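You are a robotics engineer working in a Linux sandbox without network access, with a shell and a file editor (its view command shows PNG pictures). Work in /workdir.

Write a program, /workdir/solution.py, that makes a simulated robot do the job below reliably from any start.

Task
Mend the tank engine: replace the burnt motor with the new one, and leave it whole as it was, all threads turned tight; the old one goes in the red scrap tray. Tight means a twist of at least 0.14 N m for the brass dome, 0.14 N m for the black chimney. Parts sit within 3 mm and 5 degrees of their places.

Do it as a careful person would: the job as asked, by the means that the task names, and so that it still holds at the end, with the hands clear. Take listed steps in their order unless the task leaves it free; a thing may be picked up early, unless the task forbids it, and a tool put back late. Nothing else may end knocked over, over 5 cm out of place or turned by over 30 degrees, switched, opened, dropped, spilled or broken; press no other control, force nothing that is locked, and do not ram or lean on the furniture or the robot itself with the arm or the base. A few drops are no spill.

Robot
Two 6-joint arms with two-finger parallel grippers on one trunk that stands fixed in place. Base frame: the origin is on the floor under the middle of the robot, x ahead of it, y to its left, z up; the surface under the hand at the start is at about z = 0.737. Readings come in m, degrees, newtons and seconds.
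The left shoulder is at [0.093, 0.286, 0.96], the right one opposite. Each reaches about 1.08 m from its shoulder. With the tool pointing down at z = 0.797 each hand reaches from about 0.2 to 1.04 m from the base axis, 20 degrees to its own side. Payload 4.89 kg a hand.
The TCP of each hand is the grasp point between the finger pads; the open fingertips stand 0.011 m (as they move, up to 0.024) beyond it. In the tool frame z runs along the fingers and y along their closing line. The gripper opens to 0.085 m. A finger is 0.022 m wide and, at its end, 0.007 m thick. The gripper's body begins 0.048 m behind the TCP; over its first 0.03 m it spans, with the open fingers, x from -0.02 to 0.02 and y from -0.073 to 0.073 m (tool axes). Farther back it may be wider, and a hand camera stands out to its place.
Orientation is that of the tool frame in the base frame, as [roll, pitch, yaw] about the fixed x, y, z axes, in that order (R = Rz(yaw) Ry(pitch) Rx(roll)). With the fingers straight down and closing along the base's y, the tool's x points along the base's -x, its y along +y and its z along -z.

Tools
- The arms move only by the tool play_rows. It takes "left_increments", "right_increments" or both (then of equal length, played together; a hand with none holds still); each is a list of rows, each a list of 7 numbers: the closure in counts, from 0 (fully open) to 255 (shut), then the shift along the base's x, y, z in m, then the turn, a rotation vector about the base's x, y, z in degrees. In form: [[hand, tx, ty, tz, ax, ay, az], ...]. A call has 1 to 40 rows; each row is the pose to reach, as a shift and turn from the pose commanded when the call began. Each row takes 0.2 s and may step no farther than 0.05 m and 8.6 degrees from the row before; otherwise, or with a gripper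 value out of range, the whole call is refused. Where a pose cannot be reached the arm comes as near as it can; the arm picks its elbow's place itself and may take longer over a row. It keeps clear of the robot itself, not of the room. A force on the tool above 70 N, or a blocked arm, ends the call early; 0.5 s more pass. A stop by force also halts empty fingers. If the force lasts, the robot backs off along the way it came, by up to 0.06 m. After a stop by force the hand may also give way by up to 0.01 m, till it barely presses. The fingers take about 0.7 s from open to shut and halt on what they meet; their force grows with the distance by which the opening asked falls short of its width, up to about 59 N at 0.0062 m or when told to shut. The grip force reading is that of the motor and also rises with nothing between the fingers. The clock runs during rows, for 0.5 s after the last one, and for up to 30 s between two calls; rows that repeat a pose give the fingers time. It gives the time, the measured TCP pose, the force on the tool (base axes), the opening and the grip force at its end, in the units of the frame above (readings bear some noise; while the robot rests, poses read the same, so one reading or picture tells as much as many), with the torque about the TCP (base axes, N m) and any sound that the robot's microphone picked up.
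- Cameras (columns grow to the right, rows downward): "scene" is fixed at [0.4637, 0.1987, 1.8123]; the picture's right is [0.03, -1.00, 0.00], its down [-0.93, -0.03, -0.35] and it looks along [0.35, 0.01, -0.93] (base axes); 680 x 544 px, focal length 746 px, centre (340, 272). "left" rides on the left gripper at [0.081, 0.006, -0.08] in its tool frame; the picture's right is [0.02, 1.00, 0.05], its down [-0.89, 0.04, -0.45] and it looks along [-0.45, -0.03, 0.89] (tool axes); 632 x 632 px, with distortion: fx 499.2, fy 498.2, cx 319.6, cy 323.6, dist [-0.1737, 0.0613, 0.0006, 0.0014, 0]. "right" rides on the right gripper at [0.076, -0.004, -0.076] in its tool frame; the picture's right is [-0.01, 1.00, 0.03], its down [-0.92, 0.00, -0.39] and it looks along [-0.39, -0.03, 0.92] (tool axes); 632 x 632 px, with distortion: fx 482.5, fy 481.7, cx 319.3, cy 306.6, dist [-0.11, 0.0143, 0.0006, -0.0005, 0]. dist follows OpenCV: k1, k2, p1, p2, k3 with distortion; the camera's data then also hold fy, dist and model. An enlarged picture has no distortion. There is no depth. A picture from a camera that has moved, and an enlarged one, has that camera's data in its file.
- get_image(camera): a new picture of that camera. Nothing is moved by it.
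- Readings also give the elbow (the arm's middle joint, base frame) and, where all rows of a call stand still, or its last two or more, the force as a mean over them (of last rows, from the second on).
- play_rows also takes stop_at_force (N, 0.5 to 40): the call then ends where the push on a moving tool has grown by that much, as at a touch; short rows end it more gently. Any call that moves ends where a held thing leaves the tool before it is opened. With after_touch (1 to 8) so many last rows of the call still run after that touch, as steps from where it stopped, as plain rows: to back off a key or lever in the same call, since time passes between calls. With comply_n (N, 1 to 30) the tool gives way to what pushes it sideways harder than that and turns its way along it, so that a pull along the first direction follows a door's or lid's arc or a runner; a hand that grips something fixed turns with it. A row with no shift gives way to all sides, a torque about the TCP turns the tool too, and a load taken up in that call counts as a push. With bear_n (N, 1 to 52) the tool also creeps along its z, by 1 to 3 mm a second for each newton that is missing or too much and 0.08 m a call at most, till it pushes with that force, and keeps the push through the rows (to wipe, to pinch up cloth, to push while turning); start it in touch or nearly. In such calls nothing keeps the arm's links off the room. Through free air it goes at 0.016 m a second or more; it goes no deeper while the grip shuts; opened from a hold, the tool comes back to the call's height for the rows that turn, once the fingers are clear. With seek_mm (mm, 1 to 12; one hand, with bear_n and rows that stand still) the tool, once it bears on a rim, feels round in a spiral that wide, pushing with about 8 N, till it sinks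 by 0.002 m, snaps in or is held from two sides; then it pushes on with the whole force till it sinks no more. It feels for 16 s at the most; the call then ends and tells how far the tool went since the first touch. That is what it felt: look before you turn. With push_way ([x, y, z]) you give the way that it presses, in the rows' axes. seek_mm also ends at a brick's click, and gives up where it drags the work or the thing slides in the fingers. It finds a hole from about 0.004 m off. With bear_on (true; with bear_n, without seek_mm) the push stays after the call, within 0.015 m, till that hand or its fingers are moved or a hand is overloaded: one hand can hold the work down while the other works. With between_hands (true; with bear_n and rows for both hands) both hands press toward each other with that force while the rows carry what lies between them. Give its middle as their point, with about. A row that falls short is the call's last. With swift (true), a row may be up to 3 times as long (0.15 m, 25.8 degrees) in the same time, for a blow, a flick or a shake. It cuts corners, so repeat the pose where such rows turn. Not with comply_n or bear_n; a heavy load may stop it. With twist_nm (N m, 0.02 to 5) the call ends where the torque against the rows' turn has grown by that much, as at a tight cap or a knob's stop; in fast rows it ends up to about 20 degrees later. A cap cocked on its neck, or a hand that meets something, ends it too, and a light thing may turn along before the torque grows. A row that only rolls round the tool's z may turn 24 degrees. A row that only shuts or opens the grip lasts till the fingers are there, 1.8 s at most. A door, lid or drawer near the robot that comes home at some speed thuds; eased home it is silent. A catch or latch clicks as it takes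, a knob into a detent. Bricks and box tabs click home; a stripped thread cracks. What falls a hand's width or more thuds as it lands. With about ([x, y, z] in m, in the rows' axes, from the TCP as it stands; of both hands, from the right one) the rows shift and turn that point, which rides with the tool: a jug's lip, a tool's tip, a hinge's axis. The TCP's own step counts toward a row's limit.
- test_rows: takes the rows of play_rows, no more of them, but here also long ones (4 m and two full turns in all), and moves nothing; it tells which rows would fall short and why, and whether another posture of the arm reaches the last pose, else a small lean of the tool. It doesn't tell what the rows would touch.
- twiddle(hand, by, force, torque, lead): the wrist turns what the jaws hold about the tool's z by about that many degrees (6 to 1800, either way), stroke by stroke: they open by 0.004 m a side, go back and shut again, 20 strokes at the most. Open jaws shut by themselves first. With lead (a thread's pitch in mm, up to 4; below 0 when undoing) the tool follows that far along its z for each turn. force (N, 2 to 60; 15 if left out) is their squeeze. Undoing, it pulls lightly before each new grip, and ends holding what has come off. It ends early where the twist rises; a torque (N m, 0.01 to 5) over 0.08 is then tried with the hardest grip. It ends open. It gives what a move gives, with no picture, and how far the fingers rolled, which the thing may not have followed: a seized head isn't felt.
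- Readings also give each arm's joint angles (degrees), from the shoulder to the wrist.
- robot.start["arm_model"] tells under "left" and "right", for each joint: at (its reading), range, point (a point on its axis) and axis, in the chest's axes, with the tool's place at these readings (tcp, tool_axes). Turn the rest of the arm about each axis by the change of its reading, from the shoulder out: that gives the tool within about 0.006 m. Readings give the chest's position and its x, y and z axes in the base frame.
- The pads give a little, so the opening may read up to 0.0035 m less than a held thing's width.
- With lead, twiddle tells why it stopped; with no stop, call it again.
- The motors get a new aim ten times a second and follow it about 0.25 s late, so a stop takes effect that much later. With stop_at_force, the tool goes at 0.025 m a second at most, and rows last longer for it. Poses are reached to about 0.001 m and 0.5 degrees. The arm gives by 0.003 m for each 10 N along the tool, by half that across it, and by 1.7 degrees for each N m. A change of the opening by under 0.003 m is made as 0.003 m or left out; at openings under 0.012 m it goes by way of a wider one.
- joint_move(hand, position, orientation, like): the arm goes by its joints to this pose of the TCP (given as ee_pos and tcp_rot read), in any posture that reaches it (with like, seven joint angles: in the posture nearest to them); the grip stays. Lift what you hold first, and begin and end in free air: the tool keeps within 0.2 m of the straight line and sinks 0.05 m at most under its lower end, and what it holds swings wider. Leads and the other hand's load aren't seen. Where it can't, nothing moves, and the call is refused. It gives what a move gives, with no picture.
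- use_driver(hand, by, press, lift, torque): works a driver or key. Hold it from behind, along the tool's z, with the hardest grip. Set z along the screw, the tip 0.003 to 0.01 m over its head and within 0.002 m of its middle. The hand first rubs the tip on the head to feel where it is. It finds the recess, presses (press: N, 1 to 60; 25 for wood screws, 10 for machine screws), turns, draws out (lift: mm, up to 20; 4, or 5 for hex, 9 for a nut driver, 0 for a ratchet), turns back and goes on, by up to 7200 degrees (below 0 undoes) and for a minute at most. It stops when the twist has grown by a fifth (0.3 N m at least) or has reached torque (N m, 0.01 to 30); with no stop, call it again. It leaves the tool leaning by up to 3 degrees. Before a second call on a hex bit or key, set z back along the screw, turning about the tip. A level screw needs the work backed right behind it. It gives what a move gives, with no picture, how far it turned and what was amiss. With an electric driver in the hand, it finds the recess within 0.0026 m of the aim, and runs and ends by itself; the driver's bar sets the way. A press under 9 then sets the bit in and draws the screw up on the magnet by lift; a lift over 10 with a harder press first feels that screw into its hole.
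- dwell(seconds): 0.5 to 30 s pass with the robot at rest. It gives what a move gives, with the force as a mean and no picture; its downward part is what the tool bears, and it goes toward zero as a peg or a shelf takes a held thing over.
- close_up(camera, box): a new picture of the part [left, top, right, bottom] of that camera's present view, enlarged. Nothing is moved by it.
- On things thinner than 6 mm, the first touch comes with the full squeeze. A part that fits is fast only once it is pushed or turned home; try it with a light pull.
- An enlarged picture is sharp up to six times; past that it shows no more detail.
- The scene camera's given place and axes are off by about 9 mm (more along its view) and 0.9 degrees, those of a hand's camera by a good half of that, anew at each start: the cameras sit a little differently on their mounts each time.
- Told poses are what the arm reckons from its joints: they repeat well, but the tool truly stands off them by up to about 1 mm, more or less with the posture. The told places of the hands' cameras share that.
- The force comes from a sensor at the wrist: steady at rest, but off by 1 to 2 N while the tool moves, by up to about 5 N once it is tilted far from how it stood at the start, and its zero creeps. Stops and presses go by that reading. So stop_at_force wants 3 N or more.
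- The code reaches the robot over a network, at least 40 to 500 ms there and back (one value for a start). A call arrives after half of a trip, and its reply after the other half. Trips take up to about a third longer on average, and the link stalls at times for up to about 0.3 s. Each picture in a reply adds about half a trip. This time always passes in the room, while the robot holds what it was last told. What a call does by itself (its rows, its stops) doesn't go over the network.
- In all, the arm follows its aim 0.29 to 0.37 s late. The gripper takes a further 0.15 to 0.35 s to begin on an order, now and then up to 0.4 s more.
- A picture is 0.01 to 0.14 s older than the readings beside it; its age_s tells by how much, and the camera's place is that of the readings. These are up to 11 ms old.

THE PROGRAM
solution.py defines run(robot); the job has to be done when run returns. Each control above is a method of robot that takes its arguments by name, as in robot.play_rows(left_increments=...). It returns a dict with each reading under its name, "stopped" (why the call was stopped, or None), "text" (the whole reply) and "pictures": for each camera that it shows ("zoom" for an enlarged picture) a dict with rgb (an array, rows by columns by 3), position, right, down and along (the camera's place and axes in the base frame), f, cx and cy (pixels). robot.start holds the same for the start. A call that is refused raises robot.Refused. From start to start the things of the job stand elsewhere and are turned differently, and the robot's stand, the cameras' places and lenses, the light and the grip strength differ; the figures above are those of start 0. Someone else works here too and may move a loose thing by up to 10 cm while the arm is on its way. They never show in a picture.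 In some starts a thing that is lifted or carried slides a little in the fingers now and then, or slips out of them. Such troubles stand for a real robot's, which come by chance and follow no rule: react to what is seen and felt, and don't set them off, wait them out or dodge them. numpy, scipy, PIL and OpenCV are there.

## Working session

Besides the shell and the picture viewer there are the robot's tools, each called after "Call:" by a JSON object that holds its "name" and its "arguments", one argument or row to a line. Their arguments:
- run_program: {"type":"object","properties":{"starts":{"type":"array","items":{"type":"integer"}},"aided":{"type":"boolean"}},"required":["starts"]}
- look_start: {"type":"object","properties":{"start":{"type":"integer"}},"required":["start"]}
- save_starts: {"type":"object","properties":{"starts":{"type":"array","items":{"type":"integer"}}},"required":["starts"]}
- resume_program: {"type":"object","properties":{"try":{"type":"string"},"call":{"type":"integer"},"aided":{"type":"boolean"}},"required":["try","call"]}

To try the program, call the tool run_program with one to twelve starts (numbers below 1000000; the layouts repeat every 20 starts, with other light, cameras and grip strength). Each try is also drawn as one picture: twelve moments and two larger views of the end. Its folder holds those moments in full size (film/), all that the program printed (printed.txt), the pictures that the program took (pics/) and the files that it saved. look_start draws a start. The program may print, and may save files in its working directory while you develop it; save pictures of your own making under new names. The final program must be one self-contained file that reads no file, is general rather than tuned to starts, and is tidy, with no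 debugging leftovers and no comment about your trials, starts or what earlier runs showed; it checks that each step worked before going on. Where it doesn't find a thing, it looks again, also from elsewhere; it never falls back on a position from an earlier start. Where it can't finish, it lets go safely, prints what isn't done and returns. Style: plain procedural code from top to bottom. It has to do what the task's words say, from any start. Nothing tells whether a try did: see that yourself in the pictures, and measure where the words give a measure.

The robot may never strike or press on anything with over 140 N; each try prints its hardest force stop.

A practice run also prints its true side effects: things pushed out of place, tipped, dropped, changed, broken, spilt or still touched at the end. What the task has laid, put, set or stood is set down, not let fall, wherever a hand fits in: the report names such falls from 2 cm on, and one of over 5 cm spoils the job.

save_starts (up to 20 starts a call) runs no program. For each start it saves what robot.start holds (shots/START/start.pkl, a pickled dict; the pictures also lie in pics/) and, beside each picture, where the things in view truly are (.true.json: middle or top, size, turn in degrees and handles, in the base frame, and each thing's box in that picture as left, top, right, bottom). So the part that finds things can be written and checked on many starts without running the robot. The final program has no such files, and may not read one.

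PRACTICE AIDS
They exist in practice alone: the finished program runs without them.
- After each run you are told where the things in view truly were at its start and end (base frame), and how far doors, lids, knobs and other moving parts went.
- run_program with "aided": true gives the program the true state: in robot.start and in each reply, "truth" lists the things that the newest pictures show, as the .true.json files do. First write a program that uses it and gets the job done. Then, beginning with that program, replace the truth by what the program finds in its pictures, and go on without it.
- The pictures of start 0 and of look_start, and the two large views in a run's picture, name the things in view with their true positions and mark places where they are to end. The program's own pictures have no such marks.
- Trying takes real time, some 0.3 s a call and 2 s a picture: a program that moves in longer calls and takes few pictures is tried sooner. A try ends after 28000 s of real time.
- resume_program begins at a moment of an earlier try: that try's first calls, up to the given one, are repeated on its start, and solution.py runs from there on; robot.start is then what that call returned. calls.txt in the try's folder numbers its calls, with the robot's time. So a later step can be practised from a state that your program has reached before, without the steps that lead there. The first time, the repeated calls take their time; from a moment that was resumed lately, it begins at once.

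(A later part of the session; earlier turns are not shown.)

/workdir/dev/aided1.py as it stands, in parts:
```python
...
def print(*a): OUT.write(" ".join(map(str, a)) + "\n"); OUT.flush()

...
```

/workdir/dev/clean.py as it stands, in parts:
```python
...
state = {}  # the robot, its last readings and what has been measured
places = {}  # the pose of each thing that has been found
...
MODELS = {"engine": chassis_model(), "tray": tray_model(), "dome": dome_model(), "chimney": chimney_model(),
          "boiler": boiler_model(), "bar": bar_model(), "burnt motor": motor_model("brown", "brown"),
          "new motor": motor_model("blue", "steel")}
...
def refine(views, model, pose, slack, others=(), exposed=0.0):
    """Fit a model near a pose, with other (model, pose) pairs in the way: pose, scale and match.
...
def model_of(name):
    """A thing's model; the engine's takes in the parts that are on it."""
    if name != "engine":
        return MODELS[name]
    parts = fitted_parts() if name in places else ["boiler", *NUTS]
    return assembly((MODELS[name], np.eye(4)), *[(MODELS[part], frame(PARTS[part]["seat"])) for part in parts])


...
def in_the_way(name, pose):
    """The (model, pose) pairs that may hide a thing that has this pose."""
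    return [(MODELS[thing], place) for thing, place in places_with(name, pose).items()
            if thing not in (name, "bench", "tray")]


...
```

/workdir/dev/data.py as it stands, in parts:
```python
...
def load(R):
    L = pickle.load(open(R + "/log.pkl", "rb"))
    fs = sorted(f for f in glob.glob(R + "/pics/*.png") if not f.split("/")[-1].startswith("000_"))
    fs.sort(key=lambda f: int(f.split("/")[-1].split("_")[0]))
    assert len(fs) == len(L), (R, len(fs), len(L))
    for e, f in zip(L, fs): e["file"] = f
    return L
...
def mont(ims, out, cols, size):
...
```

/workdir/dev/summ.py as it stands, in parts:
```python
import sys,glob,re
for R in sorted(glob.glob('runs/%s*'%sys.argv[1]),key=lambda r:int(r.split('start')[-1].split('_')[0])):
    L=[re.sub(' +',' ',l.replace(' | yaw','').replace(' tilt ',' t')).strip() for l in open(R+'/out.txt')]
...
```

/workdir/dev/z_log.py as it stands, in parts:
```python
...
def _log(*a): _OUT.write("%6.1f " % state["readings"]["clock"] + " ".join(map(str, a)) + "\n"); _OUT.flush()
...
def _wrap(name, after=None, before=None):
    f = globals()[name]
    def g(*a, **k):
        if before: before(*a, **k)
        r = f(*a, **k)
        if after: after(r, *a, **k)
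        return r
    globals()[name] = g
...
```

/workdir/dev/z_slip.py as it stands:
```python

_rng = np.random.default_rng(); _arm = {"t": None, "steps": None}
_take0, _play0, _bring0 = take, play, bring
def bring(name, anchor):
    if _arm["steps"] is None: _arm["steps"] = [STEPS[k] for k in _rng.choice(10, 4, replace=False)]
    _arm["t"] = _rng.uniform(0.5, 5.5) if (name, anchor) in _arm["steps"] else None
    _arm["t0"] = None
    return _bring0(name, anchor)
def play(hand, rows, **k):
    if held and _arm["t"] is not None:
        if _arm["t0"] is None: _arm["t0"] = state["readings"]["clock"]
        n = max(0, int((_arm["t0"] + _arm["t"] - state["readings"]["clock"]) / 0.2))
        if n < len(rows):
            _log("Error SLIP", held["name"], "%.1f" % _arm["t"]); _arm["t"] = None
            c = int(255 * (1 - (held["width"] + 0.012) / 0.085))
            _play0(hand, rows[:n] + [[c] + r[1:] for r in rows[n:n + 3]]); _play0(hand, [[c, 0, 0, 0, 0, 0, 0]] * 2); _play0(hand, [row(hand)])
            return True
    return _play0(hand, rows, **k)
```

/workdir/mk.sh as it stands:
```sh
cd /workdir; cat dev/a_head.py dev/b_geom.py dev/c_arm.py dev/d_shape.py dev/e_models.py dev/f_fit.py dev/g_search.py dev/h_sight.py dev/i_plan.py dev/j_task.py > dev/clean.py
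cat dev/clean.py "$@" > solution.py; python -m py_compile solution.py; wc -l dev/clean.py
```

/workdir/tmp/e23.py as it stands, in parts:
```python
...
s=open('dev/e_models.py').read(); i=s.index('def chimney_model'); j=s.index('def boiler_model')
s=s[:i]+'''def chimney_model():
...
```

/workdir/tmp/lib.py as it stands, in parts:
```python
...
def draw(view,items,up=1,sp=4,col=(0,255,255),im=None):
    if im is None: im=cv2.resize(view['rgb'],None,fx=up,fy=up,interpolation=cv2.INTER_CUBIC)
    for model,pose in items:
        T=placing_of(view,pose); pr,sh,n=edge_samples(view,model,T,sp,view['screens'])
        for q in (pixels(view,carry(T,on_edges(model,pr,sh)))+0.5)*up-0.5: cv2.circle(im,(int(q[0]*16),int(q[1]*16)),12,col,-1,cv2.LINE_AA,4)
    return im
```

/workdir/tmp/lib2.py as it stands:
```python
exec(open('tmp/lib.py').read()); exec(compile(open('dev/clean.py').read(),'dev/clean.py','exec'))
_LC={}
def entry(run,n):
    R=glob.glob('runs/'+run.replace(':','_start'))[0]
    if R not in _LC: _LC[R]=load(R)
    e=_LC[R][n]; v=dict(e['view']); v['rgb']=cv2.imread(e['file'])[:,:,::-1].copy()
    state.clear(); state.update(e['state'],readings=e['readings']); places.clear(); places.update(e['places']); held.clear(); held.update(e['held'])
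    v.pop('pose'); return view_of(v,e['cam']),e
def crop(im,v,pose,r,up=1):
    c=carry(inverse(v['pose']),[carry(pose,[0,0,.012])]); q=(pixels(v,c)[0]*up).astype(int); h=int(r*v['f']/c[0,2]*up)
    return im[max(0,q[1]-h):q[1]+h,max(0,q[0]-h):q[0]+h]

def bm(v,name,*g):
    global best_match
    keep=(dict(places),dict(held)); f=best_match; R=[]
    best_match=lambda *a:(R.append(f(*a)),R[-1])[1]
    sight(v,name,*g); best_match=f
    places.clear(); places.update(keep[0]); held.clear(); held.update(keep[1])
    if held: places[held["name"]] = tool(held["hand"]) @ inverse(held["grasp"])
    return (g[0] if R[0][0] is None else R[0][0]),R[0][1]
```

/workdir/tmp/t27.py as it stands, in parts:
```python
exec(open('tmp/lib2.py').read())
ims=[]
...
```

View /workdir/tmp/m.png

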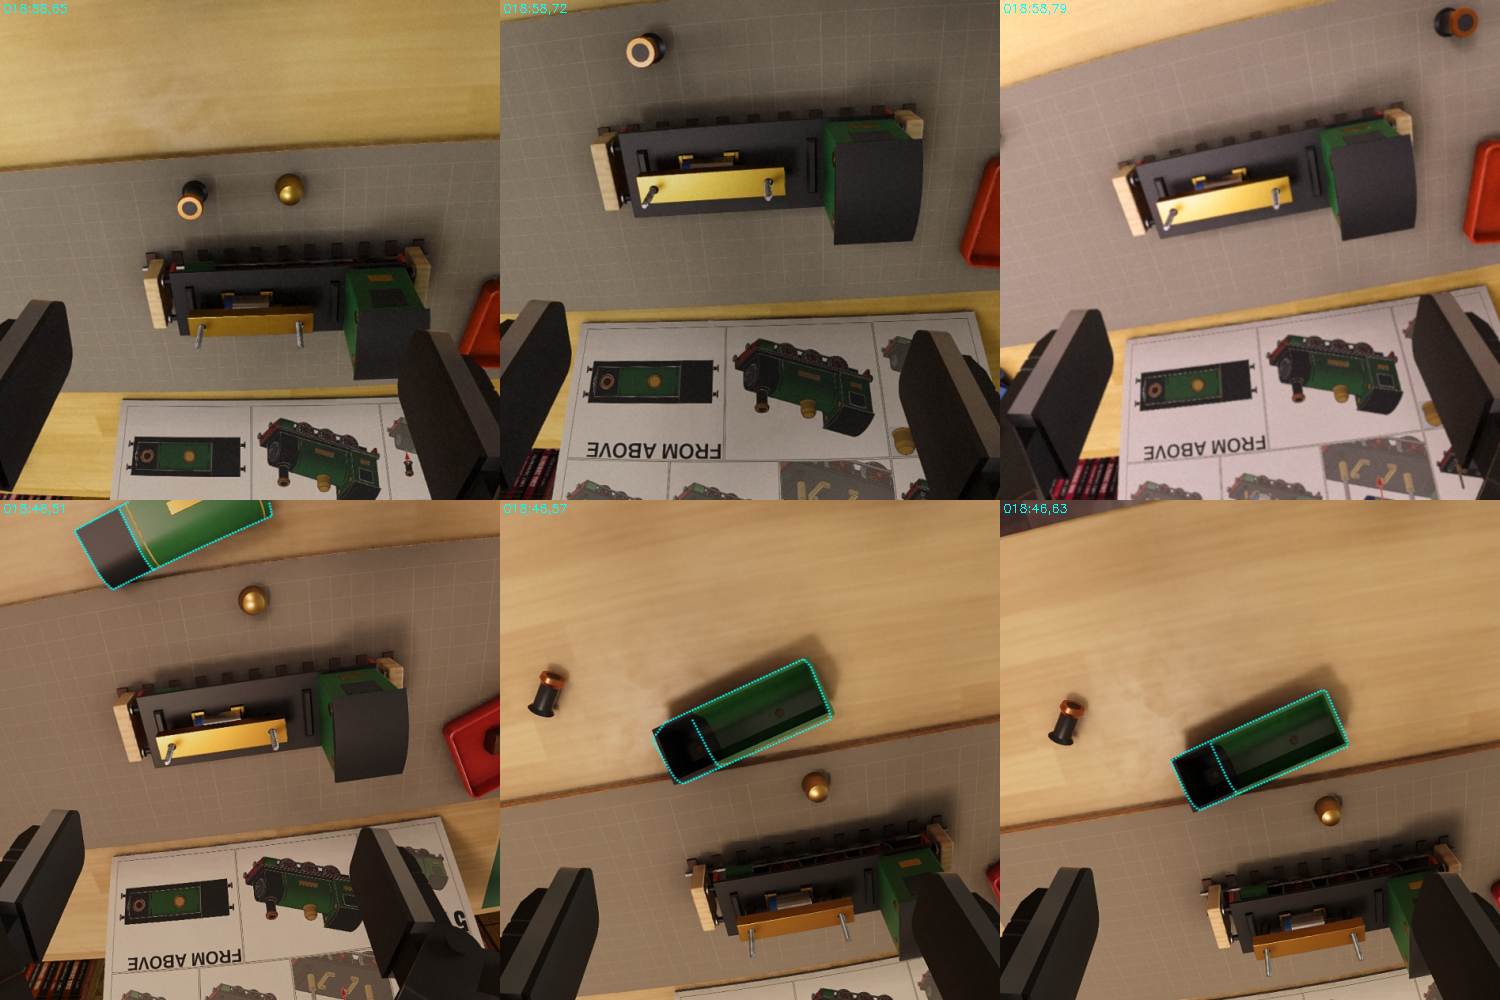

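```bash
cd /workdir && cat >> dev/z_log.py <<'EOF'
_wrap("drag", lambda r, g, s: _log("Error dragged", g["name"], s.round(3)))
_wrap("make_room", None, lambda n: _log("Error make_room", n))
EOF
sh mk.sh dev/z_log.py dev/z_slip.py && cp dev/clean.py dev/clean_v3.py
```

```text
1465 dev/clean.py
```

Call:
{"name": "run_program", "arguments": {
  "starts": [68,69,70,71,72,73,74,76,77,78,79,55]
}}

```text
start 68: the program ran to its end; ended at 994 s after 430 calls; force stops 0; side effects: none; picture: runs/019_start68/film.png
truly, at the start (base frame, m): new motor middle [0.659, -0.068, 0.754], turned -112.0 degrees; saddle tank boiler middle [0.72, 0.143, 0.819], turned -82.0 degrees; brass dome middle [0.716, 0.176, 0.857], turned 175.0 degrees; black chimney middle [0.727, 0.094, 0.862], turned -82.0 degrees; engine scrap top [0.76, 0.445, 0.748], turned -32.0 degrees; tank engine chassis middle [0.717, 0.168, 0.808], turned -82.0 degrees; red scrap tray middle [0.76, 0.445, 0.756], turned -32.0 degrees; engine project board middle [0.736, 0.171, 0.76], turned -82.0 degrees
truly, at the end (base frame, m): saddle tank boiler middle [0.72, 0.143, 0.819], turned -83.0 degrees; brass dome middle [0.716, 0.176, 0.856], turned 29.0 degrees; black chimney middle [0.726, 0.094, 0.862], turned 105.0 degrees; burnt motor middle [0.76, 0.445, 0.758], turned -82.0 degrees; engine scrap top [0.76, 0.445, 0.748], turned -32.0 degrees
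The engine is mended, both nuts are tight and the burnt motor is in the scrap tray.

start 69: the program ran to its end; ended at 732 s after 388 calls; force stops 0; side effects: none; picture: runs/019_start69/film.png
truly, at the start (base frame, m): new motor middle [0.732, -0.118, 0.763], turned 4.0 degrees; saddle tank boiler middle [0.738, 0.171, 0.827], turned -81.0 degrees; brass dome middle [0.733, 0.203, 0.864], turned -81.0 degrees; black chimney middle [0.746, 0.122, 0.87], turned -81.0 degrees; engine scrap top [0.775, 0.446, 0.757], turned -85.0 degrees; tank engine chassis middle [0.734, 0.196, 0.816], turned -81.0 degrees; red scrap tray middle [0.775, 0.446, 0.764], turned -85.0 degrees; engine project board middle [0.753, 0.199, 0.768], turned -81.0 degrees
truly, at the end (base frame, m): saddle tank boiler middle [0.737, 0.169, 0.827], turned -81.0 degrees; brass dome middle [0.733, 0.202, 0.864], turned -72.0 degrees; black chimney middle [0.745, 0.121, 0.87], turned -112.0 degrees; burnt motor middle [0.775, 0.446, 0.767], turned -81.0 degrees; engine scrap top [0.775, 0.446, 0.757], turned -85.0 degrees
The engine is mended, both nuts are tight and the burnt motor is in the scrap tray.

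start 70: the program ran to its end; ended at 781 s after 394 calls; force stops 0; side effects: none; picture: runs/019_start70/film.png
truly, at the start (base frame, m): new motor middle [0.774, -0.083, 0.757], turned 135.0 degrees; saddle tank boiler middle [0.759, 0.19, 0.821], turned -76.0 degrees; brass dome middle [0.751, 0.222, 0.858], turned 23.0 degrees; black chimney middle [0.771, 0.143, 0.864], turned -119.0 degrees; engine scrap top [0.752, 0.485, 0.751], turned 169.0 degrees; tank engine chassis middle [0.753, 0.214, 0.81], turned -76.0 degrees
truly, at the end (base frame, m): saddle tank boiler middle [0.759, 0.19, 0.821], turned -77.0 degrees; brass dome middle [0.751, 0.222, 0.858], turned -39.0 degrees; black chimney middle [0.77, 0.143, 0.863], turned 37.0 degrees; burnt motor middle [0.753, 0.488, 0.761], turned -76.0 degrees; engine scrap top [0.752, 0.485, 0.751], turned 169.0 degrees
The engine is mended, both nuts are tight and the burnt motor is in the scrap tray.

start 71: the program ran to its end; ended at 960 s after 440 calls; force stops 0; side effects: none; picture: runs/019_start71/film.png
truly, at the start (base frame, m): new motor middle [0.538, -0.388, 0.763], turned -148.0 degrees; saddle tank boiler middle [0.705, -0.18, 0.832], turned -98.0 degrees; brass dome middle [0.709, -0.148, 0.869], turned 32.0 degrees; black chimney middle [0.698, -0.229, 0.875], turned -98.0 degrees; engine scrap top [0.802, 0.076, 0.763], turned 6.0 degrees; tank engine chassis middle [0.708, -0.156, 0.821], turned -98.0 degrees; red scrap tray middle [0.802, 0.076, 0.771], turned 6.0 degrees; engine project board middle [0.727, -0.158, 0.774], turned -98.0 degrees
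truly, at the end (base frame, m): brass clamp bar middle [0.704, -0.189, 0.833], turned -98.0 degrees; saddle tank boiler middle [0.704, -0.182, 0.832], turned -98.0 degrees; brass dome middle [0.709, -0.149, 0.869], turned 126.0 degrees; black chimney middle [0.698, -0.23, 0.875], turned -26.0 degrees; burnt motor middle [0.805, 0.077, 0.773], turned -98.0 degrees; engine scrap top [0.802, 0.076, 0.763], turned 6.0 degrees
The engine is mended, both nuts are tight and the burnt motor is in the scrap tray.

start 72: the program ran to its end; ended at 936 s after 473 calls; force stops 0; side effects: none; picture: runs/019_start72/film.png
truly, at the start (base frame, m): new motor middle [0.689, -0.339, 0.761], turned -133.0 degrees; saddle tank boiler middle [0.806, -0.112, 0.823], turned -91.0 degrees; brass dome middle [0.806, -0.08, 0.86], turned 118.0 degrees; black chimney middle [0.805, -0.16, 0.866], turned -131.0 degrees; engine scrap top [0.869, 0.157, 0.755], turned -169.0 degrees; tank engine chassis middle [0.806, -0.087, 0.813], turned -91.0 degrees; red scrap tray middle [0.869, 0.157, 0.763], turned -169.0 degrees
truly, at the end (base frame, m): saddle tank boiler middle [0.808, -0.115, 0.834], turned -90.0 degrees; brass dome middle [0.719, -0.079, 0.762], turned -164.0 degrees; black chimney middle [0.72, 0.087, 0.768], turned 8.0 degrees; burnt motor middle [0.869, 0.16, 0.765], turned -90.0 degrees; engine scrap top [0.868, 0.159, 0.755], turned -169.0 degrees
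Stopped: the boiler did not get to the engine. Not done: boiler to the engine, dome to the engine, chimney to the engine.

start 73: the program ran to its end; ended at 1257 s after 562 calls; force stops 0; side effects: none; picture: runs/019_start73/film.png
truly, at the start (base frame, m): new motor middle [0.763, -0.36, 0.765], turned 18.0 degrees; saddle tank boiler middle [0.818, -0.151, 0.83], turned -93.0 degrees; brass dome middle [0.82, -0.118, 0.867], turned -93.0 degrees; black chimney middle [0.815, -0.2, 0.873], turned -93.0 degrees; engine scrap top [0.899, 0.115, 0.759], turned 21.0 degrees
truly, at the end (base frame, m): saddle tank boiler middle [0.818, -0.153, 0.83], turned -93.0 degrees; brass dome middle [0.82, -0.12, 0.867], turned 136.0 degrees; black chimney middle [0.815, -0.202, 0.873], turned 166.0 degrees; burnt motor middle [0.899, 0.115, 0.769], turned -94.0 degrees; engine scrap top [0.899, 0.115, 0.759], turned 21.0 degrees
The engine is mended, both nuts are tight and the burnt motor is in the scrap tray.

start 74: the program ran to its end; ended at 1032 s after 462 calls; force stops 0; side effects: none; picture: runs/019_start74/film.png
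truly, at the start (base frame, m): new motor middle [0.66, -0.299, 0.756], turned -82.0 degrees; saddle tank boiler middle [0.793, -0.129, 0.82], turned -101.0 degrees; brass dome middle [0.799, -0.097, 0.857], turned 162.0 degrees; black chimney middle [0.784, -0.176, 0.862], turned -101.0 degrees; engine scrap top [0.928, 0.156, 0.75], turned 121.0 degrees; tank engine chassis middle [0.797, -0.104, 0.809], turned -101.0 degrees
truly, at the end (base frame, m): new motor middle [0.792, -0.132, 0.804], turned -101.0 degrees; brass clamp bar middle [0.791, -0.136, 0.82], turned -101.0 degrees; saddle tank boiler middle [0.793, -0.129, 0.82], turned -101.0 degrees; brass dome middle [0.799, -0.097, 0.856], turned -64.0 degrees; black chimney middle [0.783, -0.176, 0.862], turned -2.0 degrees; burnt motor middle [0.93, 0.158, 0.76], turned -101.0 degrees; engine scrap top [0.928, 0.156, 0.75], turned 121.0 degrees
The engine is mended, both nuts are tight and the burnt motor is in the scrap tray.

start 76: the program ran to its end; ended at 744 s after 392 calls; force stops 0; side effects: none; picture: runs/019_start76/film.png
truly, at the start (base frame, m): new motor middle [0.674, -0.043, 0.748], turned 84.0 degrees; saddle tank boiler middle [0.795, 0.151, 0.826], turned -81.0 degrees; brass dome middle [0.79, 0.184, 0.864], turned -81.0 degrees; black chimney middle [0.803, 0.103, 0.87], turned -143.0 degrees; engine scrap top [0.822, 0.46, 0.756], turned -112.0 degrees; tank engine chassis middle [0.791, 0.176, 0.815], turned -81.0 degrees
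truly, at the end (base frame, m): saddle tank boiler middle [0.795, 0.151, 0.826], turned -81.0 degrees; brass dome middle [0.79, 0.185, 0.864], turned 80.0 degrees; black chimney middle [0.802, 0.103, 0.869], turned 61.0 degrees; burnt motor middle [0.821, 0.462, 0.766], turned -81.0 degrees; engine scrap top [0.822, 0.46, 0.756], turned -112.0 degrees
The engine is mended, both nuts are tight and the burnt motor is in the scrap tray.

start 77: the program ran to its end; ended at 803 s after 406 calls; force stops 0; side effects: none; picture: runs/019_start77/film.png
truly, at the start (base frame, m): new motor middle [0.714, -0.464, 0.77], turned -160.0 degrees; saddle tank boiler middle [0.767, -0.295, 0.836], turned -101.0 degrees; brass dome middle [0.774, -0.262, 0.875], turned -12.0 degrees; black chimney middle [0.758, -0.345, 0.881], turned -40.0 degrees; engine scrap top [0.907, -0.015, 0.763], turned -55.0 degrees
truly, at the end (base frame, m): new motor middle [0.772, -0.299, 0.826], turned -117.0 degrees; brass clamp bar middle [0.591, -0.063, 0.752], turned -101.0 degrees; saddle tank boiler middle [0.556, -0.244, 0.772], turned -101.0 degrees; brass dome middle [0.649, -0.419, 0.771], turned 65.0 degrees; black chimney middle [0.666, -0.33, 0.777], turned 2.0 degrees; burnt motor middle [0.909, -0.013, 0.774], turned -101.0 degrees; engine scrap top [0.907, -0.015, 0.763], turned -55.0 degrees
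Stopped: the new motor did not get to the engine. Not done: new motor to the engine, bar to the engine, boiler to the engine, dome to the engine, chimney to the engine.

start 78: the program ran to its end; ended at 853 s after 396 calls; force stops 0; side effects: none; picture: runs/019_start78/film.png
truly, at the start (base frame, m): new motor middle [0.665, -0.241, 0.766], turned -7.0 degrees; saddle tank boiler middle [0.697, -0.021, 0.829], turned -81.0 degrees; brass dome middle [0.692, 0.011, 0.866], turned 114.0 degrees; black chimney middle [0.705, -0.068, 0.871], turned -164.0 degrees; engine scrap top [0.728, 0.261, 0.76], turned -90.0 degrees; tank engine chassis middle [0.694, 0.003, 0.818], turned -81.0 degrees; red scrap tray middle [0.728, 0.261, 0.768], turned -90.0 degrees
truly, at the end (base frame, m): new motor middle [0.665, -0.241, 0.766], turned -7.0 degrees; brass dome middle [0.606, -0.001, 0.768], turned -174.0 degrees; burnt motor middle [0.87, -0.014, 0.753], turned 96.0 degrees
Stopped: the burnt motor did not get to the tray. Not done: burnt motor to the tray, new motor to the engine, bar to the engine, boiler to the engine, dome to the engine, chimney to the engine.

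start 79: the program ran to its end; ended at 821 s after 418 calls; force stops 0; side effects: none; picture: runs/019_start79/film.png
truly, at the start (base frame, m): new motor middle [0.707, -0.183, 0.752], turned -4.0 degrees; saddle tank boiler middle [0.852, 0.024, 0.828], turned -88.0 degrees; brass dome middle [0.851, 0.056, 0.865], turned 145.0 degrees; black chimney middle [0.854, -0.023, 0.87], turned -88.0 degrees; engine scrap top [0.9, 0.318, 0.759], turned -94.0 degrees; tank engine chassis middle [0.851, 0.049, 0.817], turned -88.0 degrees
truly, at the end (base frame, m): brass clamp bar middle [0.853, 0.015, 0.828], turned 92.0 degrees; saddle tank boiler middle [0.851, 0.023, 0.828], turned -88.0 degrees; brass dome middle [0.851, 0.056, 0.864], turned -49.0 degrees; black chimney middle [0.853, -0.024, 0.87], turned 20.0 degrees; burnt motor middle [0.899, 0.319, 0.769], turned -88.0 degrees; engine scrap top [0.9, 0.318, 0.759], turned -94.0 degrees
The engine is mended, both nuts are tight and the burnt motor is in the scrap tray.

start 55: the program ran to its end; ended at 1085 s after 519 calls; force stops 0; side effects: none; picture: runs/019_start55/film.png
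truly, at the start (base frame, m): new motor middle [0.764, -0.048, 0.767], turned 31.0 degrees; saddle tank boiler middle [0.728, 0.172, 0.826], turned -76.0 degrees; brass dome middle [0.719, 0.202, 0.863], turned -76.0 degrees; black chimney middle [0.739, 0.125, 0.868], turned -148.0 degrees; engine scrap top [0.743, 0.454, 0.761], turned 22.0 degrees; tank engine chassis middle [0.722, 0.196, 0.816], turned -76.0 degrees; red scrap tray middle [0.743, 0.454, 0.769], turned 22.0 degrees
truly, at the end (base frame, m): saddle tank boiler middle [0.725, 0.172, 0.826], turned -79.0 degrees; brass dome middle [0.719, 0.202, 0.862], turned -3.0 degrees; black chimney middle [0.734, 0.124, 0.867], turned -33.0 degrees; burnt motor middle [0.744, 0.457, 0.771], turned -76.0 degrees; engine scrap top [0.744, 0.454, 0.761], turned 22.0 degrees
The engine is mended, both nuts are tight and the burnt motor is in the scrap tray.
```

```bash
cd /workdir && python dev/summ.py 019 14 2>&1 | cut -c1-170
```

```text
019_start55 1085.2 twist 0.28 0.3 seat 0.2 0.4 0.8 0.0 slid boile>eng
      245.3 Error SLIP boiler 0.7
      boile>ben 256.1 take False
      boile>ben 275.1 v30 boiler match 0.62 d (2.4 -1.3 -0.7 -0.1 t0.1)
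      281.4 FOUND boiler (0.2 -2.1 -0.5 -1.3 t0.5) 6s m0.99
      boile>ben 281.4 take False
      342.3 Error SLIP bar 3.6
      353.6 FOUND bar (-70.4 -64.6 -50.1 -157.4 t2.3) 6s m0.99
      370.0 Error no grip
      370.0 Error make_room bar
      bar>ben 373.2 v44 dome match 0.98 d (6.9 0.5 0.3 0.1 t0.0)
      400.5 FOUND bar (-71.2 -65.8 -48.7 -157.2 t2.4) 6s m0.99
      417.2 Error no grip
      417.2 Error make_room bar
      421.4 Error dragged bar [-0.039 -0.01 -0. ]
019_start68 993.8 twist 0.24 0.25 seat 214.3 0.4 0.5  
      147.1 Error SLIP dome 2.6
      192.5 FOUND dome (-44.3 -52.5 -42.1 2.8 t93.0) 40s m0.8
      dome>ben 192.5 is_at dome bench False (-44.3 -52.5 -42.1 2.8 t93.0)
      dome>ben 217.9 v30 dome match 0.99 d (1.7 7.7 -0.9 -1.0 t2.5)
      372.2 Error SLIP boiler 1.6
      383.5 FOUND boiler (0.1 -0.1 -0.6 -0.1 t0.1) 6s m1.0
      boile>ben 383.5 take False
      509.9 Error SLIP new motor 1.3
      524.5 FOUND new motor (191.3 -87.0 -49.4 -26.2 t0.2) 10s m0.92
      569.8 FOUND new motor (280.7 -54.1 -50.5 -39.2 t0.1) 10s m0.93
      new m>eng 569.8 take False
      845.2 Error SLIP chimney 2.1
      854.7 FOUND chimney (38.4 -96.6 -48.6 -90.3 t0.1) 4s m0.97
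      chimn>eng 854.7 is_at chimney engine False (96.0 -2.2 -100.7 0.1 t0.3)
019_start69 731.5 twist 0.31 0.27 seat 0.8 0.3 0.7 0.3 0.9 slid bar>eng
      118.6 Error SLIP dome 3.6
      128.8 FOUND dome (-43.4 -69.3 -52.1 -98.8 t0.2) 4s m0.94
      285.1 Error SLIP burnt motor 1.4
      293.8 FOUND burnt motor (1.8 -1.4 1.7 -0.6 t1.4) 5s m0.94
      388.8 Error SLIP bar 4.1
      398.1 FOUND bar (0.9 -0.3 18.3 179.2 t1.4) 5s m0.99
      bar>eng 398.1 lower engine False {}
      bar>eng 398.1 is_at bar engine False (1.0 -0.2 -2.6 179.6 t1.2)
      590.6 FOUND chimney (96.8 -62.6 -50.6 -99.0 t0.2) 4s m1.0
      chimn>eng 590.6 take False
      615.8 Error SLIP chimney 0.9
      623.7 FOUND chimney (97.2 -63.8 -48.9 -98.6 t0.1) 4s m0.99
      chimn>eng 623.7 take False
019_start70 780.9 twist 0.26 0.23 seat 165.3 0.8 0.7 2.5 0.1 1.7 slid bar>eng
      123.3 Error SLIP dome 3.4
      134.0 FOUND dome (-40.4 -57.2 -49.1 -104.6 t0.2) 4s m0.95
      dome>ben 134.0 is_at dome bench False (-40.4 -57.2 -49.1 -104.6 t0.2)
      241.2 checked (-0.2 -0.4 0.7 -0.4 t0.7) False
      334.0 Error SLIP new motor 3.9
      344.6 FOUND new motor (137.0 -29.9 -50.4 -86.8 t0.2) 4s m0.99
      new m>eng 344.6 is_at new motor engine False (136.1 -28.9 -51.4 -86.4 t0.5)
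      474.6 Error SLIP boiler 4.4
      484.4 FOUND boiler (-0.9 -0.6 -1.4 -0.1 t0.4) 6s m0.98
      boile>eng 484.4 lower engine False {}
      613.3 Error SLIP chimney 4.0
      622.2 FOUND chimney (40.4 -1.5 53.1 -91.1 t0.2) 4s m0.98
      chimn>eng 622.2 lower engine False {}
      chimn>eng 622.2 is_at chimney engine False (0.5 0.3 1.2 -0.3 t0.4)
019_start71 960.2 twist 0.33 0.32 seat 0.5 0.9 0.6 0.3 0.5  
      118.2 Error SLIP dome 1.6
      129.5 FOUND dome (-40.0 -0.3 54.4 -89.5 t0.6) 7s m0.98
      dome>ben 129.5 is_at dome bench False (-40.0 -0.3 54.4 -89.5 t0.6)
      151.2 FOUND engine (0.7 0.6 -0.8 0.6 t0.1) 4s m0.94
      151.2 checked (0.7 0.6 -0.8 0.6 t0.1) True
      233.4 FOUND engine (1.6 1.0 -0.7 0.6 t0.1) 4s m0.97
      233.4 checked (1.6 1.0 -0.7 0.6 t0.1) True
      332.1 FOUND engine (1.2 0.7 -0.8 0.4 t0.2) 4s m0.94
      332.1 checked (1.2 0.7 -0.8 0.4 t0.2) True
      384.3 FOUND engine (1.5 0.5 -1.0 0.4 t0.1) 4s m0.97
      384.3 checked (1.5 0.5 -1.0 0.4 t0.1) True
      403.2 Error SLIP bar 5.0
      418.2 FOUND bar (-207.3 -307.7 -63.8 10.6 t4.9) 8s m0.99
      443.6 FOUND engine (1.4 1.1 -1.2 0.4 t0.1) 4s m0.93
019_start72 935.6 twist  seat 0.7 0.3  
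      107.3 Error SLIP dome 5.5
      119.0 FOUND dome (-40.3 -88.9 -49.3 -89.0 t0.5) 4s m0.93
      177.8 Error SLIP chimney 3.7
      188.8 FOUND chimney (44.3 -52.9 -50.6 -88.8 t0.1) 4s m0.96
      chimn>ben 188.8 is_at chimney bench False (44.3 -52.9 -50.6 -88.8 t0.1)
      boile>ben 253.7 v31 boiler match 0.74 d (-0.3 1.6 -5.2 0.5 t0.4)
      burnt>tra 296.1 TEXT right {} [-0.1 -0.4 0.4] stopped in row 4 (right hand): the held thing left the tool; the commanded pose is now the measured one
      301.0 FOUND burnt motor (0.7 0.6 0.9 1.3 t9.0) 5s m0.92
      385.8 FOUND burnt motor (-123.5 -84.5 -49.8 0.5 t0.3) 6s m0.82
      burnt>tra 385.8 take False
      507.8 Error SLIP boiler 4.4
      517.9 FOUND boiler (2.8 -3.6 10.7 0.6 t15.4) 5s m0.97
      boile>eng 517.9 lower engine False {}
      boile>eng 517.9 is_at boiler engine False (2.2 -5.1 10.0 0.6 t15.3)
019_start73 1256.8 twist 0.26 0.32 seat 0.5 0.8 0.3 0.9 152.8 159.3 0.3 slid boile>eng
      138.9 Error SLIP dome 1.0
      151.1 FOUND dome (-41.0 0.5 54.2 -89.6 t0.2) 7s m0.94
      dome>ben 151.1 is_at dome bench False (-41.0 0.5 54.2 -89.6 t0.2)
      168.2 checked (1.1 0.3 1.6 -0.1 t0.8) False
      393.9 Error SLIP bar 1.4
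      406.1 FOUND bar (0.4 0.6 18.3 0.7 t0.4) 6s m0.98
      bar>ben 406.1 take False
      new m>eng 541.6 v52 new motor match 0.04 d (-0.5 -2.6 -0.4 1.0 t0.1)
      549.8 FOUND new motor (265.8 -19.0 -51.4 112.4 t0.2) 8s m0.93
      new m>eng 549.8 take False
      new m>eng 584.5 TEXT right {} [-0.3 0.2 -0.8] stopped in row 3 (right hand): the held thing left the tool; the commanded pose is now the measured one
      592.6 FOUND new motor (265.5 -20.1 -51.3 113.2 t0.2) 8s m0.93
      new m>eng 592.6 take False
      702.2 Error SLIP boiler 5.3
019_start74 1032.3 twist 0.36 0.27 seat 0.7 303.2 294.7 0.8 219.1 0.7 0.4 1.4 slid boile>eng
      134.1 Error SLIP dome 1.5
      145.5 FOUND dome (-40.5 -0.5 53.7 -89.6 t0.2) 7s m0.96
      dome>ben 145.5 is_at dome bench False (-40.5 -0.5 53.7 -89.6 t0.2)
      351.9 Error SLIP boiler 3.9
      364.3 FOUND boiler (0.7 -0.2 -0.6 0.2 t1.1) 6s m0.92
      boile>ben 364.3 take False
      577.6 Error SLIP bar 2.1
      593.3 FOUND bar (-195.7 -220.2 -51.8 -162.2 t92.0) 10s m0.97
      bar>eng 621.8 v66 bar match 0.95 d (-3.0 -5.7 0.1 -0.1 t0.2)
      bar>eng 647.2 v67 bar match 0.59 d (0.8 -1.0 1.4 -0.1 t0.1)
      657.0 FOUND bar (-189.8 -210.4 -60.8 179.7 t1.8) 10s m0.98
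      726.9 Error SLIP boiler 1.6
      736.8 FOUND boiler (-15.3 -209.2 -63.1 -0.1 t0.6) 5s m0.95
019_start76 743.9 twist 0.22 0.26 seat 0.7 2.0 87.8 209.2 0.9 0.3 0.7  
      131.2 Error SLIP dome 4.9
      142.3 FOUND dome (-40.0 -89.9 -53.0 -98.8 t0.5) 4s m0.9
      249.3 Error SLIP boiler 1.4
      258.4 FOUND boiler (-1.4 -0.1 -1.0 -0.2 t0.2) 5s m0.98
      boile>ben 258.4 take False
      burnt>tra 345.4 v40 burnt motor match 0.97 d (-0.7 -0.7 -4.7 -0.4 t0.4)
      394.0 Error SLIP bar 4.1
      403.4 FOUND bar (-1.2 0.6 19.0 -0.1 t1.1) 5s m1.0
      bar>eng 403.4 lower engine False {}
      418.4 Error SLIP boiler 2.7
      428.6 FOUND boiler (0.1 -81.7 -32.5 -6.1 t12.9) 5s m0.9
      boile>eng 469.4 v58 boiler match 0.60 d (0.2 4.1 -3.1 -0.0 t0.1)
      475.2 FOUND boiler (-9.9 -199.5 -63.4 0.2 t0.2) 6s m0.98
      chimn>eng 637.0 v78 chimney match 0.99 d (4.2 4.6 0.0 0.2 t0.0)
019_start77 802.6 twist  seat   
      225.9 Error SLIP boiler 4.1
      237.3 FOUND boiler (2.5 -0.6 12.2 0.7 t0.1) 5s m0.96
      boile>ben 237.3 take False
      386.8 Error SLIP new motor 3.6
      397.8 FOUND new motor (0.2 7.2 4.8 -15.9 t16.4) 5s m0.87
      new m>eng 397.8 is_at new motor engine False (-1.2 7.5 4.7 -15.7 t16.5)
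      414.3 Error no grip
      414.3 Error make_room new motor
      442.0 FOUND new motor (0.1 6.5 5.9 -16.0 t16.4) 5s m0.89
      458.4 Error no grip
      458.4 Error make_room new motor
      486.2 FOUND new motor (-0.9 7.0 4.9 -14.9 t17.4) 6s m0.94
      502.6 Error no grip
      502.6 Error make_room new motor
019_start78 853.0 twist  seat   
      28.6 FOUND engine (697.8 -29.6 797.5 -81.3 t0.4) 21s m0.89
      79.1 FOUND tray (-282.7 71.7 -51.6 171.9 t0.1) 29s m0.99
      125.2 FOUND new motor (195.1 -57.8 -40.7 74.3 t91.9) 46s m0.87
      240.9 Error SLIP chimney 4.7
      252.0 FOUND chimney (47.2 -69.9 -50.9 -98.1 t0.3) 4s m0.99
      boile>ben 296.0 v39 boiler match 0.84 d (0.3 0.1 -5.2 -0.1 t0.0)
      305.1 Error SLIP bar 0.7
      316.1 FOUND bar (-0.6 0.2 18.4 -0.4 t0.8) 6s m0.98
      bar>ben 316.1 take False
      374.4 Error SLIP burnt motor 2.6
      412.4 FOUND burnt motor (-4.3 172.2 -61.9 177.0 t0.1) 33s m0.86
      431.4 checked (-0.3 -0.3 -0.2 -0.0 t0.7) False
      431.4 Error no grip
      431.4 Error make_room burnt motor
019_start79 821.1 twist 0.33 0.24 seat 250.6 0.2 217.5 293.2 1.0 0.6 0.3 1.3  
      204.4 Error SLIP chimney 5.3
      216.2 FOUND chimney (42.5 -83.7 -50.4 -92.6 t0.3) 4s m0.99
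      331.5 Error SLIP new motor 1.1
      345.5 FOUND new motor (194.3 -147.6 -61.4 85.3 t0.7) 10s m0.94
      437.4 Error SLIP bar 2.5
      447.9 FOUND bar (-130.6 -152.0 -62.7 156.5 t3.3) 5s m0.94
      577.9 Error SLIP dome 0.6
      585.9 FOUND dome (-40.7 -88.2 -48.1 -92.6 t0.2) 4s m0.98
      dome>eng 585.9 is_at dome engine False (88.2 -2.7 -99.6 -3.0 t0.3)
```

```bash
cd /workdir && grep -v "match 0.[0-5]" runs/019_start78/out.txt | head -40 | cut -c1-150; grep -h "FOUND" runs/018_start58/out.txt | head -3; echo; grep -n "" runs/019_start71/out.txt | sed -n '/128\.\|129\.5/,/151\.2 checked/p' | grep -v "match 0.[0-5]" | cut -c1-150 | tail -22
```

```text
   3.8 calibrated left (1.0 -1.6 -7.3 | yaw -0.4 tilt 0.2)
   7.7 calibrated right (1.8 -2.4 0.2 | yaw 0.5 tilt 0.1)
   7.7   FIND ('engine',)
  28.6     v6 engine match 0.89 (697.7 -29.5 798.9 | yaw -81.3 tilt 0.3) d (-0.8 2.6 -1.6 | yaw 1.2 tilt 0.3) 
  28.6     v6 engine match 0.90 (697.7 -29.5 798.8 | yaw -81.3 tilt 0.3) d (-5.8 -0.4 -1.7 | yaw -6.3 tilt 0.3) 
  28.6     v6 engine match 0.89 (697.7 -29.5 798.9 | yaw -81.3 tilt 0.3) d (-0.8 2.6 -1.6 | yaw 1.2 tilt 0.3) 
  28.6     v6 engine match 0.90 (697.7 -29.5 798.8 | yaw -81.3 tilt 0.3) d (-5.8 -0.4 -1.7 | yaw -6.3 tilt 0.3) 
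  28.6     v6 engine match 0.89 (697.8 -29.6 797.5 | yaw -81.3 tilt 0.4) d (0.1 0.1 -1.4 | yaw -0.0 tilt 0.0) 
  28.6   FOUND engine (697.8 -29.6 797.5 | yaw -81.3 tilt 0.4)
  49.6 surveyed (698.1 -29.3 802.2 | yaw -81.4 tilt 0.4) 0.9613712066709761
  49.6   FIND ('tray',)
  79.1     v14 tray match 0.99 (727.2 260.9 748.9 | yaw 90.5 tilt 0.0) d (4.6 1.9 1.8 | yaw 0.5 tilt 0.0) 
  79.1     v14 tray match 0.99 (727.2 261.0 749.0 | yaw 90.5 tilt 0.0) d (-8.3 0.9 1.9 | yaw -7.0 tilt 0.0) 
  79.1     v14 tray match 0.99 (727.2 260.9 748.9 | yaw 90.5 tilt 0.0) d (4.6 1.9 1.8 | yaw 0.5 tilt 0.0) 
  79.1     v14 tray match 0.99 (727.2 261.0 749.0 | yaw 90.5 tilt 0.0) d (-8.3 0.9 1.9 | yaw -7.0 tilt 0.0) 
  79.1     v14 tray match 0.99 (726.9 261.0 750.6 | yaw 90.5 tilt 0.1) d (0.1 0.3 1.7 | yaw -0.0 tilt 0.0) 
  79.1   FOUND tray (-282.7 71.7 -51.6 | yaw 171.9 tilt 0.1)
  79.1   FIND ('new motor',)
 113.9     v21 new motor match 0.73 (669.3 -229.0 763.8 | yaw -6.5 tilt 90.0) d (-2.2 4.0 4.0 | yaw -0.0 tilt 6.5) 
 113.9     v21 new motor match 0.76 (668.0 -230.7 764.9 | yaw -1.8 tilt 89.7) d (-3.5 5.1 5.7 | yaw 0.3 tilt 1.9) 
 113.9     v21 new motor match 0.73 (667.5 -231.6 763.5 | yaw 5.5 tilt 90.3) d (-3.3 3.7 6.3 | yaw -1.6 tilt 2.1) 
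 113.9     v22 new motor match 0.62 (667.3 -231.9 767.2 | yaw -8.6 tilt 92.3) d (-0.6 2.3 1.2 | yaw -2.2 tilt 7.3) 
 125.2     v23 new motor match 0.79 (668.9 -241.0 751.8 | yaw -7.0 tilt 0.0) d (-0.4 -1.6 4.6 | yaw 0.5 tilt 0.0) 
 125.2     v23 new motor match 0.79 (668.9 -241.0 751.8 | yaw -7.0 tilt 0.0) d (-0.4 -1.6 4.6 | yaw 0.5 tilt 0.0) 
 125.2     v23 new motor match 0.79 (668.5 -240.9 752.1 | yaw -6.9 tilt 1.6) d (-0.9 -1.5 5.0 | yaw 0.6 tilt 1.6) 
 125.2     v23 new motor match 0.79 (668.5 -240.9 752.1 | yaw -6.9 tilt 1.6) d (-0.9 -1.5 5.0 | yaw 0.6 tilt 1.6) 
 125.2     v23 new motor match 0.97 (670.1 -231.2 760.8 | yaw -7.2 tilt 90.0) d (0.7 1.0 0.6 | yaw -0.0 tilt 0.3) 
 125.2     v23 new motor match 0.89 (670.0 -230.9 761.1 | yaw -6.3 tilt 90.0) d (0.5 1.3 1.9 | yaw -0.0 tilt 6.3) 
 125.2     v23 new motor match 0.97 (669.8 -231.2 761.8 | yaw -7.1 tilt 91.7) d (0.4 2.0 0.7 | yaw -1.3 tilt 1.8) 
 125.2     v23 new motor match 0.91 (669.7 -230.5 762.2 | yaw -5.7 tilt 85.7) d (0.2 2.4 1.5 | yaw -1.1 tilt 7.1) 
 125.2     v24 new motor match 0.87 (670.0 -230.8 761.5 | yaw -7.1 tilt 91.9) d (0.1 -0.3 -0.4 | yaw 0.1 tilt 0.2) 
 125.2   FOUND new motor (195.1 -57.8 -40.7 | yaw 74.3 tilt 91.9)
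 125.2 BRING ('dome', 'bench')
 125.2   grip right (0.0 0.0 28.8 | yaw 0.0 tilt 0.0) 0.02
 132.8     v25 engine match 0.90 (698.6 -29.4 802.1 | yaw -81.2 tilt 0.4) d (0.2 0.4 -0.1 | yaw 0.2 tilt 0.2) 
 132.8     v26 dome match 0.92 (692.4 10.4 853.2 | yaw -171.2 tilt 0.4) d (0.3 -0.1 0.3 | yaw -0.0 tilt 0.0) 
 147.8       roll 320 False room 320 [ 2.7 -1.8  0.4] [-0.04  0.09 -0.03] 0.0221
 157.8       roll 320 False room 320 [0.6 0.2 0.8] [ 0.    0.08 -0.02] 0.0221
 166.6       roll 320 False room 320 [0.5 0.2 0.6] [-0.04  0.11  0.02] 0.0223
 169.8       comes_off True
  27.2   FOUND engine (698.4 -27.7 797.5 | yaw -81.2 tilt 0.4)
  52.1   FOUND tray (-281.3 74.7 -51.2 | yaw 171.8 tilt 0.1)
  63.1   FOUND new motor (206.9 -49.8 -67.4 | yaw 73.8 tilt 13.7)

59: 129.5     v16 dome match 0.82 (710.1 -148.2 858.0 | yaw 172.8 tilt 0.3) d (-0.4 -0.3 -1.3 | yaw 0.1 tilt 0.4) 
60: 129.5     v16 dome match 0.83 (709.7 -148.1 858.5 | yaw 173.0 tilt 0.1) d (-0.0 -0.3 -3.6 | yaw 0.2 tilt 0.0) 
61: 129.5     v16 dome match 0.86 (709.6 -148.1 858.8 | yaw 172.5 tilt 0.6) d (0.1 -0.2 -3.3 | yaw -0.2 tilt 0.6) 
62: 129.5     v16 dome match 0.83 (709.3 -148.1 859.2 | yaw 172.5 tilt 0.1) d (0.4 -0.2 -5.7 | yaw -0.2 tilt 0.0) 
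63: 129.5     v16 dome match 0.88 (709.2 -148.2 859.6 | yaw 173.0 tilt 0.7) d (0.5 -0.2 -5.3 | yaw 0.3 tilt 0.8) 
64: 129.5     v16 dome match 0.86 (708.9 -148.1 859.8 | yaw 172.9 tilt 0.1) d (0.8 -0.2 -7.9 | yaw 0.2 tilt 0.0) 
65: 129.5     v16 dome match 0.86 (708.8 -148.2 860.4 | yaw 172.7 tilt 1.0) d (0.9 -0.1 -7.3 | yaw -0.0 tilt 1.1) 
66: 129.5     v16 dome match 0.86 (708.6 -148.1 860.4 | yaw 172.8 tilt 0.1) d (1.1 -0.2 -10.1 | yaw 0.1 tilt 0.0) 
67: 129.5     v16 dome match 0.88 (708.3 -148.2 861.3 | yaw 172.6 tilt 1.1) d (1.4 -0.0 -9.2 | yaw -0.2 tilt 1.1) 
84: 129.5     v17 dome match 0.98 (709.6 -148.3 859.0 | yaw 173.0 tilt 0.6) d (-0.4 0.1 -0.6 | yaw -0.1 tilt 0.2) 
85: 129.5   FOUND dome (-40.0 -0.3 54.4 | yaw -89.5 tilt 0.6)
86: 129.5   is_at dome bench False (-40.0 -0.3 54.4 | yaw -89.5 tilt 0.6)
87: 147.1   FIND ('engine', array([ 0.70444615, -0.18899774]))
88: 151.2     v21 engine match 0.95 (705.2 -188.8 803.9 | yaw -96.9 tilt 0.1) d (-0.2 0.7 -0.9 | yaw 0.4 tilt 0.1) 
89: 151.2     v21 engine match 0.94 (705.2 -188.9 803.9 | yaw -97.0 tilt 0.1) d (-0.2 0.8 -0.9 | yaw 0.3 tilt 0.2) 
90: 151.2     v21 engine match 0.95 (705.2 -188.8 803.9 | yaw -96.9 tilt 0.0) d (-0.3 0.7 -1.3 | yaw 0.6 tilt 0.0) 
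91: 151.2     v21 engine match 0.95 (705.2 -188.8 803.9 | yaw -96.9 tilt 0.0) d (-0.3 0.7 -1.3 | yaw 0.6 tilt 0.0) 
96: 151.2     v21 engine match 0.94 (705.2 -188.9 804.0 | yaw -97.0 tilt 0.2) d (-0.2 0.8 -1.2 | yaw 0.5 tilt 0.2) 
97: 151.2     v21 engine match 0.94 (705.2 -188.9 804.0 | yaw -97.0 tilt 0.2) d (-0.2 0.8 -1.2 | yaw 0.5 tilt 0.2) 
98: 151.2     v21 engine match 0.94 (705.2 -188.8 803.9 | yaw -96.9 tilt 0.1) d (-0.0 0.0 -0.0 | yaw -0.0 tilt 0.0) 
99: 151.2   FOUND engine (0.7 0.6 -0.8 | yaw 0.6 tilt 0.1)
100: 151.2 checked (0.7 0.6 -0.8 | yaw 0.6 tilt 0.1) True
```

```bash
cd /workdir && cat > tmp/t30.py <<'EOF'
# replay the three-view engine fits
exec(open('tmp/lib2.py').read())
from multiprocessing import Pool
f=share_found; last=[]
def share_found(met,normals):
    r=(normals @ np.linalg.eigh(normals.T @ normals)[1][:, 0]) ** 2
    last.append('%.2f/%.2f'%(met.mean(), np.average(met,weights=r+1e-9)) if len(met) else '-')
    return f(met,normals)
def one(R):
    run=R[5:].replace('_start',':'); L=load(R); _LC[R]=L; S=[]; n=0
    while n<len(L)-2:
        if n>4 and all(not e['fits'] and e['cam']!='scene' for e in L[n:n+3]):
            V=[entry(run,k)[0] for k in (n,n+1,n+2)][::-1]
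            if 'engine' in places: g=places['engine']; p,s,m=refine(V,MODELS['engine'],g,(0.004,0.003,2,2,0,0),in_the_way('engine',g)); kind='check'
            else:
                g=[x for e in L[:n] for x in e['fits'] if x[2] is not None][-1][2]; p,s,m=refine(V,model_of('engine'),g,(0.012,0.012,0.5,3,0.03,0)); kind='survey'
            S.append((round(float(m),2),kind,'%s,%d'%(run,n),' '.join(last[-3:]))); n+=3
        else: n+=1
    return S
with Pool(2) as P: S=sum(P.map(one,sorted(glob.glob('runs/%s*'%sys.argv[1])),1),[])
for kind in ('survey','check'):
    x=sorted(s for s in S if s[1]==kind); print(kind,len(x),'median',x[len(x)//2][0])
    seen=set()
    for s in x:
        r=s[2].split(',')[0]
        if r not in seen and len(seen)<8: print('  ',s); seen.add(r)
EOF
time python tmp/t30.py '01[6-9]'
```

```text
survey 46 median 0.88
   (0.7, 'survey', '019:71,6', '0.87/0.93 0.84/0.87 0.38/0.66')
   (0.75, 'survey', '016:63,6', '0.90/0.93 0.54/0.78 0.80/0.95')
   (0.76, 'survey', '016:61,6', '0.90/0.87 0.77/0.83 0.60/0.72')
   (0.78, 'survey', '016:50,6', '0.92/0.91 0.73/0.82 0.68/0.88')
   (0.78, 'survey', '016:66,6', '0.87/0.88 0.87/0.88 0.60/0.55')
   (0.8, 'survey', '018:51,6', '0.93/0.95 0.81/0.89 0.65/0.74')
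   (0.83, 'survey', '017:51,6', '0.92/0.95 0.85/0.91 0.72/0.85')
   (0.83, 'survey', '019:79,6', '0.91/0.91 0.80/0.79 0.79/0.85')
check 387 median 0.88
   (0.25, 'check', '017:51,29', '0.34/0.16 0.21/0.50 0.32/0.78')
   (0.39, 'check', '017:46,71', '0.54/0.18 0.62/0.59 0.31/0.31')
   (0.55, 'check', '019:71,18', '0.58/0.61 0.45/0.75 0.61/0.87')
   (0.65, 'check', '016:60,56', '0.83/0.81 0.97/0.96 0.94/0.12')
   (0.65, 'check', '019:72,106', '0.70/0.67 0.88/0.86 0.56/0.29')
   (0.67, 'check', '016:66,70', '0.78/0.44 0.85/0.79 0.57/0.47')
   (0.7, 'check', '017:57,19', '0.87/0.82 0.98/0.97 0.97/0.19')
   (0.71, 'check', '016:50,64', '0.71/0.36 0.85/0.82 0.79/0.99')
real	0m33.833s
user	1m3.199s
sys	0m1.110s
```

```bash
cd /workdir && cat > tmp/t31.py <<'EOF'
exec(open('tmp/lib2.py').read())
ims=[]
for a in sys.argv[1:]:
    run,n=a.split(','); n=int(n); V=[entry(run,k)[0] for k in (n,n+1,n+2)][::-1]; L=_LC[glob.glob('runs/'+run.replace(':','_start'))[0]]
    if 'engine' in places: g=places['engine']; M=MODELS['engine']; p,s,m=refine(V,M,g,(0.004,0.003,2,2,0,0),in_the_way('engine',g))
    else: g=[x for e in L[:n] for x in e['fits'] if x[2] is not None][-1][2]; M=model_of('engine'); p,s,m=refine(V,M,g,(0.012,0.012,0.5,3,0.03,0)); state['scale']=s
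    print(a,m,s,p[:3,3])
    for v in V: ims.append((draw(v,[(M,p)],1,6,(0,255,255)),a))
mont(ims,'tmp/m.png',3,520)
EOF
python tmp/t31.py 019:71,6 019:71,18 016:63,6; grep -h "calibrated\|surveyed" runs/019_start71/out.txt runs/018_start51/out.txt
```

```text
019:71,6 0.6987849 0.9775800448463011 [ 0.70466091 -0.18806598  0.80469674]
019:71,18 0.5476177 0.9775800984829135 [ 0.70466545 -0.1874868   0.80351982]
016:63,6 0.7459081 0.9542156038357568 [ 0.76537121 -0.16155721  0.80651358]
   4.2 calibrated left (1.2 -2.9 7.2 | yaw 0.3 tilt 0.5)
   9.0 calibrated right (-3.8 -2.7 -5.7 | yaw 0.1 tilt 0.3)
  42.4 surveyed (704.7 -188.1 804.7 | yaw -97.5 tilt 0.1) 0.9775800448463011
   3.2 calibrated left (-0.1 -2.1 4.7 | yaw -0.7 tilt 0.2)
   6.7 calibrated right (0.6 4.7 7.2 | yaw 0.6 tilt 0.5)
  34.2 surveyed (704.2 -187.9 805.6 | yaw -97.4 tilt 0.0) 0.9727008494663398
```

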